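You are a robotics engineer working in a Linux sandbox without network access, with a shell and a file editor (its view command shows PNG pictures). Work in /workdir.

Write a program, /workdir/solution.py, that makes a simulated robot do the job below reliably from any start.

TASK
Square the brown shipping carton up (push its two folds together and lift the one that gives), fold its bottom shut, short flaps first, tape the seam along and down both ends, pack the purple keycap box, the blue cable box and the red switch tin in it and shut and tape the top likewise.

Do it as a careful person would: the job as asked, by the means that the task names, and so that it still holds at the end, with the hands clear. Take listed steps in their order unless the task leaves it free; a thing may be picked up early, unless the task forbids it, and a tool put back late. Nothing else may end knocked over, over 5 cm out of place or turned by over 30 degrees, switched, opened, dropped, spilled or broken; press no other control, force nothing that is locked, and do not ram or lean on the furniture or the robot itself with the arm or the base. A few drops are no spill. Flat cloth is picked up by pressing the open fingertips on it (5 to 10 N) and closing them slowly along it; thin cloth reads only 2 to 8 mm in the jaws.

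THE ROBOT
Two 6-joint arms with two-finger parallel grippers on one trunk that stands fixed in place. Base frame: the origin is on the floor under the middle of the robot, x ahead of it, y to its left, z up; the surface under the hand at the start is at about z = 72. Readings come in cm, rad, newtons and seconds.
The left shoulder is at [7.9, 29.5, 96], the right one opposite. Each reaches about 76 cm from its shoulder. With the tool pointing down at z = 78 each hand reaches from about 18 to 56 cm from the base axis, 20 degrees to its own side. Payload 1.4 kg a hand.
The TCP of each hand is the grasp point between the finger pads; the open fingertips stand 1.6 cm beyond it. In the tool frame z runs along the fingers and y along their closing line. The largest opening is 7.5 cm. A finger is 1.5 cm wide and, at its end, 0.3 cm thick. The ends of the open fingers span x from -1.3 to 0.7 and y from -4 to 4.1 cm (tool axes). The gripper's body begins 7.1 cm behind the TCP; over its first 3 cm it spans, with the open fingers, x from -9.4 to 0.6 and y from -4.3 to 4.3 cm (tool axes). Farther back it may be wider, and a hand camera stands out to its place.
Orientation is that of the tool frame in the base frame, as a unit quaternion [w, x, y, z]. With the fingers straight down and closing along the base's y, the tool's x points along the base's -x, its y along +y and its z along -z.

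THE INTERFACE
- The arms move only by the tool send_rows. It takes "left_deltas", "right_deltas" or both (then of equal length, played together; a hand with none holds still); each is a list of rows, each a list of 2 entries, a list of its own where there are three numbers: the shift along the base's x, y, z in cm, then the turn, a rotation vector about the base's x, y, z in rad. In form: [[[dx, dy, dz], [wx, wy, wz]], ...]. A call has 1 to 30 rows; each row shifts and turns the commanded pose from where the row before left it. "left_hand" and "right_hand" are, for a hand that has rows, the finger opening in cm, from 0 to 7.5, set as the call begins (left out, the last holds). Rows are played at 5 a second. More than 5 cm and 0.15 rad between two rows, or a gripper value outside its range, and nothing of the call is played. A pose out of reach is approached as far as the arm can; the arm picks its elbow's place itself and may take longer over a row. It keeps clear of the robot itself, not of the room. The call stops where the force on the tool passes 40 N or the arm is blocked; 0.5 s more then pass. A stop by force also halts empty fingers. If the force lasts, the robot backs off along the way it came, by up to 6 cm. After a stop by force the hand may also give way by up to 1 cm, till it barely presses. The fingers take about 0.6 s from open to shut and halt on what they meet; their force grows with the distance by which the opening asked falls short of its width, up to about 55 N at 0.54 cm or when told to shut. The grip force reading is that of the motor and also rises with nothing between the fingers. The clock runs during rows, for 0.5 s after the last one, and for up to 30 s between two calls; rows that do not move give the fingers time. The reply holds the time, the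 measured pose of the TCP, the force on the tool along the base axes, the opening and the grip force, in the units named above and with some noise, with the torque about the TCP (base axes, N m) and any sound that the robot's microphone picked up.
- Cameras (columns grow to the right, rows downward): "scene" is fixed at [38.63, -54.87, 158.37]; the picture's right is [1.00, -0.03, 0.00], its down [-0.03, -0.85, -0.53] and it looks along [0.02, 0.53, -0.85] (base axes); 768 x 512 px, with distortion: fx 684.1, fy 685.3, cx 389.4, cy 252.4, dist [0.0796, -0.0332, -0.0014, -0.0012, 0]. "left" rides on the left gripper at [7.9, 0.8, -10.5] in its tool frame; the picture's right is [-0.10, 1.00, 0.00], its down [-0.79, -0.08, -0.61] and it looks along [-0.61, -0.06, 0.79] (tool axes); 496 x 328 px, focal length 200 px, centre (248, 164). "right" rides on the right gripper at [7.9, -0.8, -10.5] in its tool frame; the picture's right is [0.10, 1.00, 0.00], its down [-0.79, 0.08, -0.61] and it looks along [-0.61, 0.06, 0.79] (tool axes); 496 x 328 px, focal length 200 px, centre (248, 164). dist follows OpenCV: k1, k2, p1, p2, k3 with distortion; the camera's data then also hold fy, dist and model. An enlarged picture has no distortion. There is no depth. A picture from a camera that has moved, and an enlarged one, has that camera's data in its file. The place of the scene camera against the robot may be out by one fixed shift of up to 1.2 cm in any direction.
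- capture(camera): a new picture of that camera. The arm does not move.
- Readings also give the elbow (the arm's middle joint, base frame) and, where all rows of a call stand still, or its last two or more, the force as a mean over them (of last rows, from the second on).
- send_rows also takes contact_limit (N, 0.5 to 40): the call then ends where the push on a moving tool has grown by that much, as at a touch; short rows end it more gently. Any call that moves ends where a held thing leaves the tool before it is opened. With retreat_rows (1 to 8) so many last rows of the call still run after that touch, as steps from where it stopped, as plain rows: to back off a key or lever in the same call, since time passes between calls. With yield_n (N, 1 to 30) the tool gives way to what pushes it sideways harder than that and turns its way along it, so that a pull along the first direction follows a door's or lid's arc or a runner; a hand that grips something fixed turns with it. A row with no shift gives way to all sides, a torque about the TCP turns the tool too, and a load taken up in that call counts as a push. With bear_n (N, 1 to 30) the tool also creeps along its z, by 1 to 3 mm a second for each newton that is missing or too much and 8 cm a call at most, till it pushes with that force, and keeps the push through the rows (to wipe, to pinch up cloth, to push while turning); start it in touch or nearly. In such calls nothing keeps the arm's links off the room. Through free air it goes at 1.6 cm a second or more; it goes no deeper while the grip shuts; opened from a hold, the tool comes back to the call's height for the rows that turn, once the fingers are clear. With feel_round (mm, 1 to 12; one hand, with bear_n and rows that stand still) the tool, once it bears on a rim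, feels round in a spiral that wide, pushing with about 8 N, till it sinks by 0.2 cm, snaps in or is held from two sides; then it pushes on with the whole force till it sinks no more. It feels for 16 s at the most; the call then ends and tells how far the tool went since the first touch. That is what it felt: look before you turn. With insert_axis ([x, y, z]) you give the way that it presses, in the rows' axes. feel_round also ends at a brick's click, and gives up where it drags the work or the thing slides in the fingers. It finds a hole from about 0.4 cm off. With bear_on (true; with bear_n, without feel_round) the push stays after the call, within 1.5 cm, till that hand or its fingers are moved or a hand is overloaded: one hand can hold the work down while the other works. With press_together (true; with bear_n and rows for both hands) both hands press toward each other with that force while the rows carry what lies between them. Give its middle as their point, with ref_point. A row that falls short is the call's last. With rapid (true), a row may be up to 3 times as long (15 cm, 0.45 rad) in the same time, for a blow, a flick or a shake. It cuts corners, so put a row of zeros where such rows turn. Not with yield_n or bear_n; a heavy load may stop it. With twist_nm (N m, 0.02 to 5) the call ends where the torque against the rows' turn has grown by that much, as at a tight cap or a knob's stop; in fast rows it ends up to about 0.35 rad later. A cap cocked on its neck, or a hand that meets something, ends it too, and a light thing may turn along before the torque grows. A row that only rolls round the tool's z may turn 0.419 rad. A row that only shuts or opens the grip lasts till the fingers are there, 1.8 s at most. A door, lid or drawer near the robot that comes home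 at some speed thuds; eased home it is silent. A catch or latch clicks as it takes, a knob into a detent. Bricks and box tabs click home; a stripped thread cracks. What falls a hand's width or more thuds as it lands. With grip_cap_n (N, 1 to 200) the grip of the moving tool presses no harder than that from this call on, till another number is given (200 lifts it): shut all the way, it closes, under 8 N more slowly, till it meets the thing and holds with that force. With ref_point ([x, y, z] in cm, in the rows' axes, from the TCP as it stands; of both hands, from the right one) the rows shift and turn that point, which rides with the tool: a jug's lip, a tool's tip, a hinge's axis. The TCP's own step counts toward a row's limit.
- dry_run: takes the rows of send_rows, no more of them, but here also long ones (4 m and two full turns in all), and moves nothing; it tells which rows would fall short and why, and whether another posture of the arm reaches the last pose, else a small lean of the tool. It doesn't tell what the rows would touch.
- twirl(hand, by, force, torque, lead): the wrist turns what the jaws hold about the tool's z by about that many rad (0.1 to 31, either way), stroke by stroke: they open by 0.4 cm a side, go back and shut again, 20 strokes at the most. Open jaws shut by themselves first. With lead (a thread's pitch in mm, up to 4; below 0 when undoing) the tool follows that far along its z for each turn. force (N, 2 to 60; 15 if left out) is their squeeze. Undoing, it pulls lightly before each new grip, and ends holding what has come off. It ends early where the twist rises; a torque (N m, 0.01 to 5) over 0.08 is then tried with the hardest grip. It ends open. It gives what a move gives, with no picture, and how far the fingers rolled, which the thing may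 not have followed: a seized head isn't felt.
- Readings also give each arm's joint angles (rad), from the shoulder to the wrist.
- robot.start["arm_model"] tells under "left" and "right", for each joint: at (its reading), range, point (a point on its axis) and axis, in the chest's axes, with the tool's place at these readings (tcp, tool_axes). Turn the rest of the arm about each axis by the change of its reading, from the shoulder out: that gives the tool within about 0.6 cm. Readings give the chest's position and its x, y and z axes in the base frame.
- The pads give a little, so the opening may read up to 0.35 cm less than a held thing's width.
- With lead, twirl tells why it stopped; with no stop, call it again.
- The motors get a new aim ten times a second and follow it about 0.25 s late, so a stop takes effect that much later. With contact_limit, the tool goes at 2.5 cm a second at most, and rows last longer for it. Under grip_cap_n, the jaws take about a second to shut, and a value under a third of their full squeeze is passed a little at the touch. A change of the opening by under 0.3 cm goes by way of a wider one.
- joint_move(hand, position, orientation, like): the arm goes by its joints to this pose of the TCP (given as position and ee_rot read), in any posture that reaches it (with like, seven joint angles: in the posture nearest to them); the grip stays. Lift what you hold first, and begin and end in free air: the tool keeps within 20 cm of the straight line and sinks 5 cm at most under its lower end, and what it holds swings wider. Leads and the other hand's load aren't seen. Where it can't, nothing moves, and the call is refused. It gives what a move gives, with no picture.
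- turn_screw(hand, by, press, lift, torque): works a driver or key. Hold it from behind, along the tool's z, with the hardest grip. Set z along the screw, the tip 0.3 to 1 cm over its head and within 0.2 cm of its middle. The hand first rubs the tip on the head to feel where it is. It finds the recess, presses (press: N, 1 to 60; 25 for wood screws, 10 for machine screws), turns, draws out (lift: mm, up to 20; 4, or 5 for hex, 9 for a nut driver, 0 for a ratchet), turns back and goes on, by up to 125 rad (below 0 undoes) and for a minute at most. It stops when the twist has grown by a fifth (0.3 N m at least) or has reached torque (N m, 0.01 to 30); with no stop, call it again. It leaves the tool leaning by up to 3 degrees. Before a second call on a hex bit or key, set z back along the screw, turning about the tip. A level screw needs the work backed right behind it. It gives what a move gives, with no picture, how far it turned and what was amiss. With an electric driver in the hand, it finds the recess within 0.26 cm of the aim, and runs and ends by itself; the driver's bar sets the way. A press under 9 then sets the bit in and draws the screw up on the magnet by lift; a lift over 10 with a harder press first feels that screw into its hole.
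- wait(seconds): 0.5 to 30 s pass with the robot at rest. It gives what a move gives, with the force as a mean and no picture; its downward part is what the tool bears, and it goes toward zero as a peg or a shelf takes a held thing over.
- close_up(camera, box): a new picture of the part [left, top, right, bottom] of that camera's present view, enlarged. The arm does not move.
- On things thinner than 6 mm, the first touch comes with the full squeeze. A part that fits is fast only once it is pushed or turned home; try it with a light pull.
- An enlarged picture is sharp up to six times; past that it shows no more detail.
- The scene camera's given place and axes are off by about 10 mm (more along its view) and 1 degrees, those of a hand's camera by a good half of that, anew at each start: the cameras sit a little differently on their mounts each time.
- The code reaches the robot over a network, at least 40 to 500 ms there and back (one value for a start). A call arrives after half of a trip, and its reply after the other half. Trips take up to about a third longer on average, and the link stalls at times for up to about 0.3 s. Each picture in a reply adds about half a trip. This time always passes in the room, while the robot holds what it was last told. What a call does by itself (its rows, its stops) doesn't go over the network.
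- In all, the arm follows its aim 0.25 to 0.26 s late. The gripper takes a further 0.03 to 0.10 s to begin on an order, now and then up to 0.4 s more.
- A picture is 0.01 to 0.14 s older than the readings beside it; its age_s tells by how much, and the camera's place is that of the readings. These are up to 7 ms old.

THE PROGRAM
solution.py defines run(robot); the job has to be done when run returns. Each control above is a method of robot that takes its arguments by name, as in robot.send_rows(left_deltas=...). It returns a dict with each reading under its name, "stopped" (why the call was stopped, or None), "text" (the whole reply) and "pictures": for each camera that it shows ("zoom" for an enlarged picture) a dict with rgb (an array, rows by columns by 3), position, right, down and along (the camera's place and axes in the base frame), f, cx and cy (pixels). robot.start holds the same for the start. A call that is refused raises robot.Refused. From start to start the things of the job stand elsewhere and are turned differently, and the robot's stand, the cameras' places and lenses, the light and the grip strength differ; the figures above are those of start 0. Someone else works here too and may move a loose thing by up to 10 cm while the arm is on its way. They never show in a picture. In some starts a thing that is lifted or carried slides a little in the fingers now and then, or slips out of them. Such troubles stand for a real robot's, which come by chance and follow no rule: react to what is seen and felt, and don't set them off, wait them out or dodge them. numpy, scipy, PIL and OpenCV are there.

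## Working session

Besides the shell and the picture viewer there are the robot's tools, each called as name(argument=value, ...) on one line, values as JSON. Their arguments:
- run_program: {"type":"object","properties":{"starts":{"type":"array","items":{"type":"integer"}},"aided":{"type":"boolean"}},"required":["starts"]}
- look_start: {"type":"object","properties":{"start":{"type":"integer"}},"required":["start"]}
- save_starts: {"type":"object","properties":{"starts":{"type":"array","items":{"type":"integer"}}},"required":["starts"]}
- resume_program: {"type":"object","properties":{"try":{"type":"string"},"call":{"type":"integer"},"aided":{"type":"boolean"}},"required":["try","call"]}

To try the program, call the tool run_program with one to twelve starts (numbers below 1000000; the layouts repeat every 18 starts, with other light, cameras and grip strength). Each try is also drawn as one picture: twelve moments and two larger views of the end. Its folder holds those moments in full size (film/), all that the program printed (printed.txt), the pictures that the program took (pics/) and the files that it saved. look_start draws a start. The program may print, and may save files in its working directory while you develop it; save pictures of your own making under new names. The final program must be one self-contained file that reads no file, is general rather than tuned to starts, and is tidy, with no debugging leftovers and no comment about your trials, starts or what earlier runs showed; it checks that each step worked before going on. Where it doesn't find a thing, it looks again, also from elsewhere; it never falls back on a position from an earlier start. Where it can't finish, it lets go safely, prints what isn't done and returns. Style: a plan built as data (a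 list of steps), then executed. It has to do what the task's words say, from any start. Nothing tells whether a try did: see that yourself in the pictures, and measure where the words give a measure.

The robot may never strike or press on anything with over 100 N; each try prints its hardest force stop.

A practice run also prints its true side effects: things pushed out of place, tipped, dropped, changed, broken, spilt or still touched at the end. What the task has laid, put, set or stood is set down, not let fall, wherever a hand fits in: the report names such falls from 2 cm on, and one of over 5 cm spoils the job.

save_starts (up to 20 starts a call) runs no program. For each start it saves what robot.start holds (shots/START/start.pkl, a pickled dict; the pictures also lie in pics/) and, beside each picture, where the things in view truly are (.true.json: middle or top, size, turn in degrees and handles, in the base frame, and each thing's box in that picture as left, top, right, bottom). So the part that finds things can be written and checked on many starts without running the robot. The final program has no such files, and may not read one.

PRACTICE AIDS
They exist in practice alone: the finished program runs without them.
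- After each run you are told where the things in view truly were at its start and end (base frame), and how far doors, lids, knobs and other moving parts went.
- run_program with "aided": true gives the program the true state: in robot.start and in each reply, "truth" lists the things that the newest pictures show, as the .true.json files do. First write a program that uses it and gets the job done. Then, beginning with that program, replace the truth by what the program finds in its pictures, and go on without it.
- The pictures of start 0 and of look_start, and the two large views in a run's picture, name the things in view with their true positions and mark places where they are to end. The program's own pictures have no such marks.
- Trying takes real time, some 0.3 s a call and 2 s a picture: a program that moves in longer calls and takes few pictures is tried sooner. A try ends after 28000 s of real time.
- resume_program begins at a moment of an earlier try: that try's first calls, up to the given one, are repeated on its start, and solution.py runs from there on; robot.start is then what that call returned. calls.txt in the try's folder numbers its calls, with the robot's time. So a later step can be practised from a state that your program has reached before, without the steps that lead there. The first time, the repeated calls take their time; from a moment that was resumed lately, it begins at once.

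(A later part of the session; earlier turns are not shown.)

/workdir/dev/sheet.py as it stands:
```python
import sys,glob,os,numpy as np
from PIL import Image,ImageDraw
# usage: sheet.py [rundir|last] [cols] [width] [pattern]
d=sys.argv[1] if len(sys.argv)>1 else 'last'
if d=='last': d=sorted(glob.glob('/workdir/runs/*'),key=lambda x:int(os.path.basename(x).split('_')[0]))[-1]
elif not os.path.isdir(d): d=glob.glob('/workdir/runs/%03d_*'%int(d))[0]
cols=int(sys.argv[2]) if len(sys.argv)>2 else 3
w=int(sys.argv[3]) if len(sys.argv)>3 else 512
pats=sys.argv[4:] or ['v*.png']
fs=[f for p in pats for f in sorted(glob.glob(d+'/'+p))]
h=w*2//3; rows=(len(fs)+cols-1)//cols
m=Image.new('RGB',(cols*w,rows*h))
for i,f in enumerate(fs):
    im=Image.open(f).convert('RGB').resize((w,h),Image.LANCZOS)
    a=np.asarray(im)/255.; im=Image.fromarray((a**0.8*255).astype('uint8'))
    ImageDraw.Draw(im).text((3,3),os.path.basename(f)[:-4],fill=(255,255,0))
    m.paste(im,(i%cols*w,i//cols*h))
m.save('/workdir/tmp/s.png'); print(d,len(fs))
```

resume_program(try="runs/029_start2", call=73, aided=true)

```text
start 2: the program crashed; ended at 336 s after 64 calls; force stops 0; side effects: order carton back bottom is still touched; order tape gun is still touched; picture: runs/040_start2/film.png
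truly, at the start (base frame, cm): brown shipping carton middle [45.0, -8.3, 73.1], turned -93.0 degrees; purple keycap box middle [39.6, 21.6, 74.4], turned -46.0 degrees; brown shipping carton inside top [40.8, -8.1, 80.7], turned -93.0 degrees; blue cable box middle [66.3, 14.8, 74.7], turned -93.0 degrees; red switch tin middle [58.4, 8.2, 75.0], turned -68.0 degrees; folded purple t-shirt middle [39.5, 59.9, 75.1], turned -89.0 degrees; folded purple t-shirt middle [39.2, 60.2, 73.0], turned -91.0 degrees; brown shipping carton front bottom flap middle [36.4, -7.8, 73.1], turned to 0.0 degrees (shut 90.0, open 0.0); brown shipping carton left bottom flap middle [36.9, -4.9, 73.7], turned to 0.0 degrees (shut 90.0, open 0.0); brown shipping carton back bottom flap middle [35.6, -22.8, 74.0], turned to 0.0 degrees (shut 90.0, open 0.0); brown shipping carton left wall middle [45.1, -5.2, 73.7], turned to 2.0 degrees (shut 90.0, open 0.0); brown shipping carton back wall middle [44.3, -23.2, 74.0], turned to 178.0 degrees (shut 90.0, open 0.0); packing board middle [47.6, -15.9, 72.4], turned -93.0 degrees; brown shipping carton left top flap middle [53.4, -5.6, 73.7], turned to 0.0 degrees (shut 90.0, open 0.0); brown shipping carton front top flap middle [53.6, -8.7, 73.1], turned to 0.0 degrees (shut 90.0, open 0.0); brown shipping carton back top flap middle [52.9, -23.6, 74.0], turned to 0.0 degrees (shut 90.0, open 0.0)
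truly, at the end (base frame, cm): brown shipping carton middle [40.6, -20.4, 85.3], turned -47.0 degrees; purple keycap box middle [39.6, 21.6, 74.4], turned -46.0 degrees; brown shipping carton inside top [46.2, -15.1, 89.5], turned -47.0 degrees; blue cable box middle [66.3, 14.7, 74.7], turned -93.0 degrees; red switch tin middle [59.0, 9.2, 75.0], turned -65.0 degrees; brown shipping carton left bottom flap middle [41.5, -10.0, 89.9], turned to 87.1 degrees (shut 90.0, open 0.0); red tape gun middle [56.3, -26.9, 104.9], turned 66.0 degrees; brown shipping carton back bottom flap middle [49.8, -11.6, 92.8], turned to 45.0 degrees (shut 90.0, open 0.0); brown shipping carton left wall middle [38.9, -7.2, 85.3], turned to 90.6 degrees (shut 90.0, open 0.0); brown shipping carton front bottom flap middle [42.5, -18.6, 92.9], turned to 42.6 degrees (shut 90.0, open 0.0); brown shipping carton back wall middle [51.7, -9.7, 85.3], turned to 89.4 degrees (shut 90.0, open 0.0); brown shipping carton right bottom flap middle [50.8, -20.1, 89.8], turned to 88.8 degrees (shut 90.0, open 0.0); brown shipping carton left top flap middle [38.9, -7.3, 77.1], turned to 1.1 degrees (shut 90.0, open 0.0); brown shipping carton back top flap middle [51.7, -9.7, 76.7], turned to -0.5 degrees (shut 90.0, open 0.0); brown shipping carton right wall middle [53.5, -22.8, 85.3], turned to 90.6 degrees (shut 90.0, open 0.0); brown shipping carton front top flap middle [40.7, -20.3, 76.7], turned to 1.5 degrees (shut 90.0, open 0.0)
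truly, parts that move: brown shipping carton front bottom flap turns from 90 (shut) to 0 (open) degrees: 0 at the start, -1.5 to 77.9 on the way, 42.6 at the end; brown shipping carton left bottom flap turns from 90 (shut) to 0 (open) degrees: 0 at the start, 0 to 100.5 on the way, 87.1 at the end; brown shipping carton back bottom flap turns from 90 (shut) to 0 (open) degrees: 0 at the start, -1.8 to 74.6 on the way, 45 at the end; brown shipping carton left wall turns from 90 (shut) to 0 (open) degrees: 2 at the start, 2 to 91.1 on the way, 90.6 at the end; brown shipping carton back wall turns from 90 (shut) to 0 (open) degrees: 178 at the start, 88.9 to 178 on the way, 89.4 at the end; brown shipping carton left top flap turns from 90 (shut) to 0 (open) degrees: 0 at the start, 0 to 1.3 on the way, 1.1 at the end; brown shipping carton front top flap turns from 90 (shut) to 0 (open) degrees: 0 at the start, 0 to 5.6 on the way, 1.5 at the end; brown shipping carton back top flap turns from 90 (shut) to 0 (open) degrees: 0 at the start, -0.5 to 9.3 on the way, -0.5 at the end
21.  76.   7.] tau [-0.19 -2.91 -1.75  0.06  0.99  0.11] F [-0.6  0.8 -7.1]
#118  gun [46.8, -48.6, 87.1] 51.0 4
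SAVED b at call 118
122 -14.0 -6.3 15 [  0.2 -13.6  -6.1] [-1. -0. -0.]  
#123  gun [61.9, -32.6, 96.5] 115.0 94
[ 61.6  -33.08  96.35]
124 -12.1 -6.3 15 [ -0.1 -12.2  -6.1] [-0.  6. -1.]  
125 -12.2 -6.3 15 [ -0.1 -12.2  -5.9] [-0.  6. -1.]  
126 -12.2 -4.5 15 [ -0.1 -12.1  -4.4] [-1.  6. -1.]  
127 -12.2 -2.7 15 [ -0.1 -12.1  -2.5] [-0.  6. -0.]  
128 -12.2 -1.2 15 [ -0.1 -12.1  -1.3] [-1.  6. -0.]  
129 -12.2 -0.6 15 [  0.1 -10.8   0.3] [-1.  5. -1.]  
130 -10.8 0.0 15 [  0.1 -11.4   0.1] [ 0.  1. -7.]  
131 -8.6 0.1 15 [  0.1 -11.3   0.2] [ 1.  2. -7.]  
132 -6.4 0.2 15 [  0.2 -11.1   0.3] [ 2.  3. -8.]  
133 -4.2 0.3 15 [  0.3 -11.    0.4] [ 3.  4. -8.]  
134 -2.0 0.4 15 [  0.3 -10.8   0.5] [ 3.  5. -8.]  
135 0.2 0.5 15 [  0.4 -10.6   0.7] [ 3.  6. -7.]  
  [136] stopped in row 5 (left hand): the held thing left the tool; the commanded pose is now the measured one
#136 STOP L [42.56 -7.42 94.96] err [-7.69 -7.17 -2.56] [ 2. -4.  2.] F [-1.8  3.4 -0.6] gap 3.01 0.1
#136 STOP R [ 55.17 -25.79 109.99] err [ 2.93 -3.93  1.51] [ -9. -10.  -8.] F [-0.5  0.3  0.4] gap 2.18 56.0
#136  c [40.6, -20.4, 85.3] yaw -47.0 tilt 90 | walls 90 90 89 | b:LRFB 87 88 42 47 | t:LRFB 1 0? 1 0
Traceback (most recent call last):
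  File "solution.py", line 396, in run
    longs(b); b.pic('scene'); b.save('a'); hold(b,at=6.5); take_gun(b); b.save('b'); tape(b); o,u,v,Rn=sframe(b)
                                                                                     ~~~~^^^
  File "solution.py", line 382, in tape
    b.move(left=[b.by('left',Z*3+v*2),b.by('left',Z*6+v*2+u*12)]); b.move(left=jpath(b,'left',tip(L+Z*4+u*5,R)),grip=dict(left=0)); b.move(left=tip(L+Z*2,R)); b.move(left=tip(L+Z*.3,R,-Z*12),v=1); b.st('','left'); b.pic('left','l'); b.pic('scene','s'); b.save('m')
    ~~~~~~^^^^^^^^^^^^^^^^^^^^^^^^^^^^^^^^^^^^^^^^^^^^^^^^^^^^^^^
  File "solution.py", line 127, in move
    return s.play(paths,grip,**opt)
           ~~~~~~^^^^^^^^^^^^^^^^^^
  File "solution.py", line 105, in play
    s.st('STOP'); s.ct(); s.pic('scene','stop'); raise RuntimeError('stop')
                                                 ^^^^^^^^^^^^^^^^^^^^^^^^^^
RuntimeError: stop
```

```bash
cd /workdir/dev; python3 sheet.py last 2 640 'v0[5-9]*.png'
```

```text
/workdir/runs/040_start2 1
```

View /workdir/tmp/s.png

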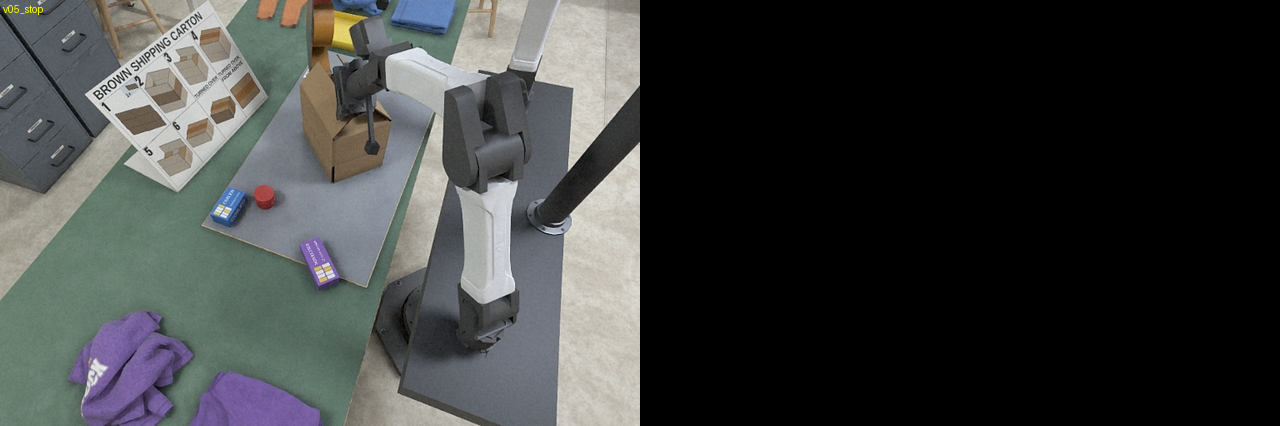

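```bash
cd /workdir; cat dev/lib.py
```

```text
import numpy as np, cv2, pickle, json
from PIL import Image
from scipy.spatial.transform import Rotation as Rot
np.set_printoptions(precision=2,suppress=True,linewidth=170)
A=lambda *v: np.array(v,float)
D=np.deg2rad
X,Y,Z=np.eye(3)
SIDES=('left','right')
SG={'left':1,'right':-1}
def rot(axis,deg): 
    axis=np.array(axis,float); return Rot.from_rotvec(axis/np.linalg.norm(axis)*D(deg)).as_matrix()
def rv(R): return Rot.from_matrix(R).as_rotvec()
def vr(v): return Rot.from_rotvec(v).as_matrix()
def quat(q): return Rot.from_quat([q[1],q[2],q[3],q[0]]).as_matrix()
def unit(v): v=np.array(v,float); return v/np.linalg.norm(v)
def frame(z,x=None,y=None):
    z=unit(z)
    if x is not None:
        x=unit(np.array(x,float)-z*np.dot(x,z)); y=np.cross(z,x)
    else:
        y=unit(np.array(y,float)-z*np.dot(y,z)); x=np.cross(y,z)
    return np.column_stack([x,y,z])
DOWN=np.diag([-1.,1,-1])
R0=np.array([[0,0,1.],[0,1,0],[-1,0,0]])
LO=A(-2.583,-1.536,0.035,-1.536,-1.536,-2.059); HI=A(2.583,2.059,3.054,1.536,1.536,2.059)
def ik(side,p,R):
    """angles: yaw, shoulder, elbow, pitch, wrist yaw (about 0), roll; geometric signs"""
    W=p-16.63*R[:,2]-4.4*R[:,0]-A(6,30*SG[side],96)
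    q1=np.arctan2(W[1],W[0]); r=np.hypot(W[0],W[1])
    M=rot(Z,-np.rad2deg(q1))@R@R0.T
    psi=np.arcsin(np.clip(M[1,0],-1,1)); th=np.arctan2(-M[2,0],M[0,0]); phi=np.arctan2(-M[1,2],M[1,1])
    if th<-2: th+=2*np.pi
    a=r-2-7.4*np.cos(th); b=W[2]+7.4*np.sin(th)
    L1=26.4;L2=np.hypot(24.5,6);d=np.hypot(a,b)
    c=(d*d-L1*L1-L2*L2)/(2*L1*L2)
    e=np.arccos(np.clip(c,-1,1))
    q2=np.arctan2(a,b)-np.arctan2(L2*np.sin(e),L1+L2*np.cos(e))
    q4=e+np.arctan2(6,24.5)
    q=A(q1,q2,q4,th+np.pi/2-q2-q4,psi,phi)
    margin=min((q-LO).min(),(HI-q).min(),(L1+L2-d)/10)
    return q,margin
def fk(side,q):
    o=A(6,30*SG[side],96); R=vr(Z*q[0]); s=o+R@A(2,0,0); R=R@vr(Y*q[1]); e=s+R@A(0,0,26.4)
    R=R@vr(Y*(q[2]-np.pi/2)); Rf=R; w=e+R@A(24.5,0,6); R=R@vr(Y*q[3]); Rw=R; W=w+R@A(7.4,0,0)
    R=R@vr(Z*q[4])@vr(X*q[5])@R0
    return dict(s=s,e=e,w=w,W=W,p=W+16.63*R[:,2]+4.4*R[:,0],R=R,Rf=Rf,Rw=Rw)
def lerp(a,b,t):
    return a[0]+(b[0]-a[0])*t, vr(rv(b[1]@a[1].T)*t)@a[1]
KP=A(80,80,80,10,10,10)
def tip(p,R,F=(0,0,0)):
    return (p-1.6*R[:,2],R,np.r_[F,np.cross(R[:,2]*0.016,F)])
class Bot:
    def __init__(s,robot):
        s.robot=robot; s.r=robot.start; s.n=0; s.T={}; s.note(s.r)
        s.cmd={};s.want={};s.q={};s.slip={};s.bias={};s.F={};s.k=0;s.warned=-1;s.mem={}
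        s.load={h:None for h in SIDES}; s.band={h:A(7,21,17,13,9,11)/1000 for h in SIDES}
        s.scene=None
        if 'left_position' in s.r:
            for h in SIDES: s.sync(h)
        if 'scene' in s.r.get('pictures',{}): s.scene={k:v for k,v in s.r['pictures']['scene'].items() if k!='rgb'}
        if 'BLOB' in globals(): s.restore(BLOB)
    KEYS='cmd want q slip bias F load band n T scene mem'.split()
    def note(s,r):
        if 'left_position' in r: s.r=r
        if 'truth' in r:
            s.fresh=set()
            for t in r['truth']:
                n=t['name'].replace('brown shipping carton','c'); s.T[n]=t; s.fresh.add(n)
        return r
    def call(s,name,**k):
        s.n+=1
        return s.note(getattr(s.robot,name)(**k))
    def pose(s,h):
        if h+'_position' not in s.r: s.call('wait',seconds=0.5)
        return np.array(s.r[h+'_position']),quat(s.r[h+'_ee_rot'])
    def force(s,h): return np.array(s.r[h+'_wrist_force'])
    def aim(s,h,pose,F):
        """commanded pose that puts the tool at pose while it pushes with wrench F"""
        q,m=ik(h,*pose)
        if m<-0.01 and s.warned!=s.n: s.warned=s.n; print('  !IK',h,pose[0],q,round(m,2))
        q=np.clip(q,LO,HI)
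        s.slip[h]=np.clip(s.slip[h]+(q-s.q[h])/0.004,-1,1); s.q[h]=q; s.want[h]=pose; s.F[h]=F
        W=np.array(F,float)
        if s.load[h] is not None:
            w,c=s.load[h]; W=W+np.r_[Z*w,np.cross(pose[1]@c/100,Z*w)]
        f=fk(h,np.clip(q+s.slip[h]*s.band[h]+s.bias[h]+jac(h,q).T@W/KP,LO+.003,HI-.003))
        return f['p'],f['R']
    def play(s,paths,grip=None,**opt):
        rows={h:[] for h in paths}; cur=dict(s.cmd); ends=[]
        for i in range(len(next(iter(paths.values())))):
            n=max(max(np.linalg.norm(paths[h][i][0]-cur[h][0])/4.8,np.linalg.norm(rv(paths[h][i][1]@cur[h][1].T))/0.145) for h in paths)
            n=int(n)+1
            for j in range(n):
                for h in paths: rows[h].append([list(map(float,(paths[h][i][0]-cur[h][0])/n)),list(map(float,rv(paths[h][i][1]@cur[h][1].T)/n))])
            for h in paths: cur[h]=paths[h][i]
        for i in range(0,len(next(iter(rows.values()))),30):
            k=dict(opt)
            for h in paths:
                k[h+'_deltas']=rows[h][i:i+30]
                if grip and h in grip and i==0: k[h+'_hand']=grip[h]
            r=s.call('send_rows',**k)
            extra=[l for l in r['text'].split('\n') if not l.startswith(('clock','left_','right_','chest','left joints allow','right joints allow','heard: rip'))]
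            if extra: print('  [%d]'%s.n,' | '.join(extra)[:400])
            if ('out of reach' in r['text'] or r['stopped']) and not s.mem.get('go_on'):
                s.st('STOP'); s.ct(); s.pic('scene','stop'); raise RuntimeError('stop')
            if r['stopped']:
                for h in paths: s.sync(h)
                return r
        s.cmd=cur
        return r
    def sync(s,h):
        s.cmd[h]=s.want[h]=s.pose(h); s.q[h]=ik(h,*s.cmd[h])[0]; s.slip[h]=np.zeros(6); s.bias[h]=np.zeros(6); s.F[h]=np.zeros(6)
    def move(s,left=None,right=None,v=3,w=0.11,grip=None,hold=1,**opt):
        """each: (p,R[,F]) or a list of them (way points, in step for both hands)"""
        g={h:(x if isinstance(x,list) else [x]) for h,x in zip(SIDES,(left,right)) if x is not None}
        for h in (grip or {}): g.setdefault(h,[(*s.want[h],s.F[h])])
        paths={h:[] for h in g}
        for i in range(max(len(x) for x in g.values())):
            nx={h:x[min(i,len(x)-1)] for h,x in g.items()}
            nx={h:(np.array(x[0],float),x[1],np.r_[x[2],np.zeros(6)][:6] if len(x)>2 else np.zeros(6)) for h,x in nx.items()}
            n=max(max(np.linalg.norm(nx[h][0]-s.want[h][0])/v,np.linalg.norm(rv(nx[h][1]@s.want[h][1].T))/w,np.linalg.norm(nx[h][2]-s.F[h])/2.5) for h in g)
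            n=max(1,int(np.ceil(n-1e-6)))
            for h in g:
                a=s.want[h]; F=s.F[h]
                paths[h]+=[s.aim(h,lerp(a,nx[h],(j+1)/n),F+(nx[h][2]-F)*(j+1)/n) for j in range(n)]
        for h in g: paths[h]+=[paths[h][-1]]*hold
        return s.play(paths,grip,**opt)
    def settle(s,*hs,n=2,tol=0.15):
        for i in range(n):
            todo=[h for h in hs if np.linalg.norm(s.pose(h)[0]-s.want[h][0])>tol or np.linalg.norm(rv(s.pose(h)[1]@s.want[h][1].T))>0.012]
            if not todo: return
            for h in todo:
                e=s.q[h]-ik(h,*s.pose(h))[0]; big=np.abs(e)>A(2,2,2,4,4,4)/1000
                s.slip[h]=np.where(big,np.sign(e),s.slip[h]); s.bias[h]=s.bias[h]+np.where(big,e,0)*0.8
            s.play({h:[s.aim(h,s.want[h],s.F[h])]*2 for h in todo})
    def by(s,h,d,R=None,F=None):
        return s.want[h][0]+np.array(d,float),(s.want[h][1] if R is None else R@s.want[h][1]),(np.zeros(6) if F is None else F)
    def grip(s,hold=4,opt={},**g): return s.move(grip=g,hold=hold,**opt)
    def save(s,tag):
        pickle.dump({k:getattr(s,k) for k in s.KEYS},open('state_%s.pkl'%tag,'wb')); print('SAVED',tag,'at call',s.n)
    def restore(s,blob):
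        import base64
        T=s.T; s.__dict__.update(pickle.loads(base64.b64decode(blob))); s.T.update(T); s.call('wait',seconds=0.5)
    def pic(s,cam,name=None,box=None):
        r=s.call('capture',camera=cam) if box is None else s.call('close_up',camera=cam,box=[int(b) for b in box])
        p=r['pictures'][cam if box is None else 'zoom']
        if name:
            s.k+=1; Image.fromarray(p['rgb']).save('v%02d_%s.png'%(s.k,name))
            pickle.dump(dict(pic=p,r={k:v for k,v in s.r.items() if k!='pictures'},T=s.T),open('v%02d_%s.pkl'%(s.k,name),'wb'))
        return p
    def view(s,name,at,size=50):
        c=s.scene; d=np.array(at)-c['position']; z=d@c['along']
        u=c['cx']+c['f']*(d@c['right'])/z; v=c['cy']+c['f']*(d@c['down'])/z; h=min(c['f']*size/z/2,383)
        u=np.clip(u,h,768-h); v=np.clip(v,h*2/3,512-h*2/3)
        return s.pic('scene',name,[u-h,v-h*2/3,u+h,v+h*2/3])
    def st(s,tag='',hs=SIDES):
        for h in ([hs] if isinstance(hs,str) else hs):
            p,R=s.pose(h)
            print('#%d'%s.n,tag,h[0].upper(),p,'err',p-s.want[h][0],np.rad2deg(rv(R@s.want[h][1].T)).round(0),'F',s.force(h),'gap',s.r[h+'_finger_gap'],s.r[h+'_grasp_force'])
    def ct(s,tag=''):
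        T=s.T; o=[]
        f=lambda n:'' if n in s.fresh else '?'
        if 'c' in T: o.append('c%s %s yaw %s tilt %s'%(f('c'),T['c']['centre'],T['c']['yaw'],T['c']['tilt']))
        g=lambda n:('%d%s'%(T[n]['now'],f(n)) if n in T else '-')
        o.append('walls '+' '.join(g('c %s wall'%w) for w in('left','right','back')))
        for e in('bottom','top'): o.append(e[0]+':LRFB '+' '.join(g('c %s %s flap'%(w,e)) for w in('left','right','front','back')))
        print('#%d'%s.n,tag,' | '.join(o))
def jac(side,q,p=None):
    f=fk(side,q); p=f['p'] if p is None else p
    y=vr(Z*q[0])@Y
    ax=[Z,y,y,y,f['Rw']@Z,f['R'][:,2]]; pt=[A(6,30*SG[side],96),f['s'],f['e'],f['w'],f['W'],f['W']]
    return np.array([np.r_[np.cross(a,(p-o)/100),a] for a,o in zip(ax,pt)]).T
def jst(b,h,tag=''):
    p,R=b.pose(h); q=ik(h,p,R)[0]; qc=ik(h,*b.cmd[h])[0]
    tau=-jac(h,q).T@np.r_[b.force(h),b.r[h+'_ft_torque']]
    print('#%d'%b.n,tag,h[0],'e',p-b.cmd[h][0],'dq(mrad)',((qc-q)*1000).round(0),'tau',tau,'F',b.force(h))
def cframe(b):
    c=b.T['c inside']; Rz=rot(Z,c['yaw']); return A(*c['top'][:2],72.9)+4.2*Rz[:,1],Rz[:,0],Rz[:,1],rot(Z,c['yaw']+90)@DOWN
def hview(b,h,name,at,size):
    p,R=b.pose(h); sg=SG[h]; d=R.T@(np.array(at)-p)-A(7.9,.8*sg,-10.5)
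    z=d@A(-.61,-.06*sg,.79); u=248+200*d@A(-.1*sg,1,0)/z; v=164+200*d@A(-.79,-.08*sg,-.61)/z; r=min(100*size/z,240)
    u=np.clip(u,r,496-r); v=np.clip(v,r*.66,328-r*.66)
    return b.pic(h,name,[u-r,v-r*.66,u+r,v+r*.66])
def felt(b,h):
    """force that the tool puts on the world, from joint lag (friction band removed)"""
    q=ik(h,*b.pose(h))[0]; qc=ik(h,*b.cmd[h])[0]
    tau=(qc-q-b.slip[h]*b.band[h]*0.5)*KP
    return q,tau
def push(b,h,at):
    q,tau=felt(b,h); w=1/(b.band[h]*KP)
    if b.load[h] is not None:
        m,c=b.load[h]; tau=tau-jac(h,q).T@np.r_[Z*m,np.cross(b.pose(h)[1]@c/100,Z*m)]
    return np.linalg.lstsq(jac(h,q,at)[:3].T*w[:,None],tau*w,rcond=None)[0]
def tipat(b,h): p,R=b.pose(h); return p+1.6*R[:,2]
def hand_balls(gap):
    pts=[]
    for x,z,t in [(.5,1.4,.3),(-.5,1.4,.3),(.5,-.5,.6),(-2.3,-.5,.6),(.5,-2.3,.9),(-4,-2.3,.9),(.5,-4.2,1.7),(-3,-4.2,1.7),(-5.8,-4.2,1.7),(.5,-6.3,2.6),(-3,-6.3,2.6),(-6.3,-6.3,2.6),(-9.6,-6.1,2.6)]:
        for sg in(1,-1): pts+=[(x,sg*(gap/2+t-.2),z,.2),(x,sg*(gap/2+.2),z,.2)]
    pts+=[(x,y,-8.1,1.1) for x in(-.5,-3.2,-6,-8.7) for y in(-3.5,0,3.5)]
    pts+=[(-4.5,0,z,2.9) for z in(-11,-14)]+[(x,0,-12.5,.7) for x in(0,3,6)]+[(8.9,0,-12.3,2)]
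    return np.array(pts)
def balls(h,p,R,gap=0):
    q,m=ik(h,p,R); f=fk(h,q); H=hand_balls(gap)
    arm=[(*f['W'],3.8),(*(f['W']+f['Rw']@A(-1,0,6.5)),4),(*f['w'],4.5)]+[(*(f['w']-f['Rf']@X*d),3.5) for d in(5,10,15,20)]
    return np.vstack([np.c_[H[:,:3]@R.T+p,H[:,3]],arm]),m
def boxd(B,c,R,half):
    d=np.abs((B[:,:3]-c)@R)-half
    return np.linalg.norm(np.maximum(d,0),axis=1)+np.minimum(d.max(1),0)-B[:,3]
def chestd(B): return boxd(B,A(4,0,88),np.eye(3),A(12,42.5,2)).min()
def paird(B,C): return (np.linalg.norm(B[:,None,:3]-C[None,:,:3],axis=2)-B[:,None,3]-C[None,:,3]).min()
def armballs(h,p,R,gap=0):
    B,m=balls(h,p,R,gap); f=fk(h,ik(h,p,R)[0])
    return np.vstack([B,[(*(f['s']+(f['e']-f['s'])*t),4.5) for t in(0,.2,.4,.6,.8,1)],[(*(f['e']+f['Rf']@A(2,0,5)),4.5)]]),m
GUNB=np.array([(3.25+3*np.cos(a),.78+3*np.sin(a),0,3) for a in np.arange(0,6.2,.78)]+[(x,-1.8,0,1.8) for x in(-4,-7,-10,-12,-14)]+[(x,y,z,1.3) for x,y in((14,-5.1),(12,-3),(10,-2)) for z in(-1.7,1.7)])
```

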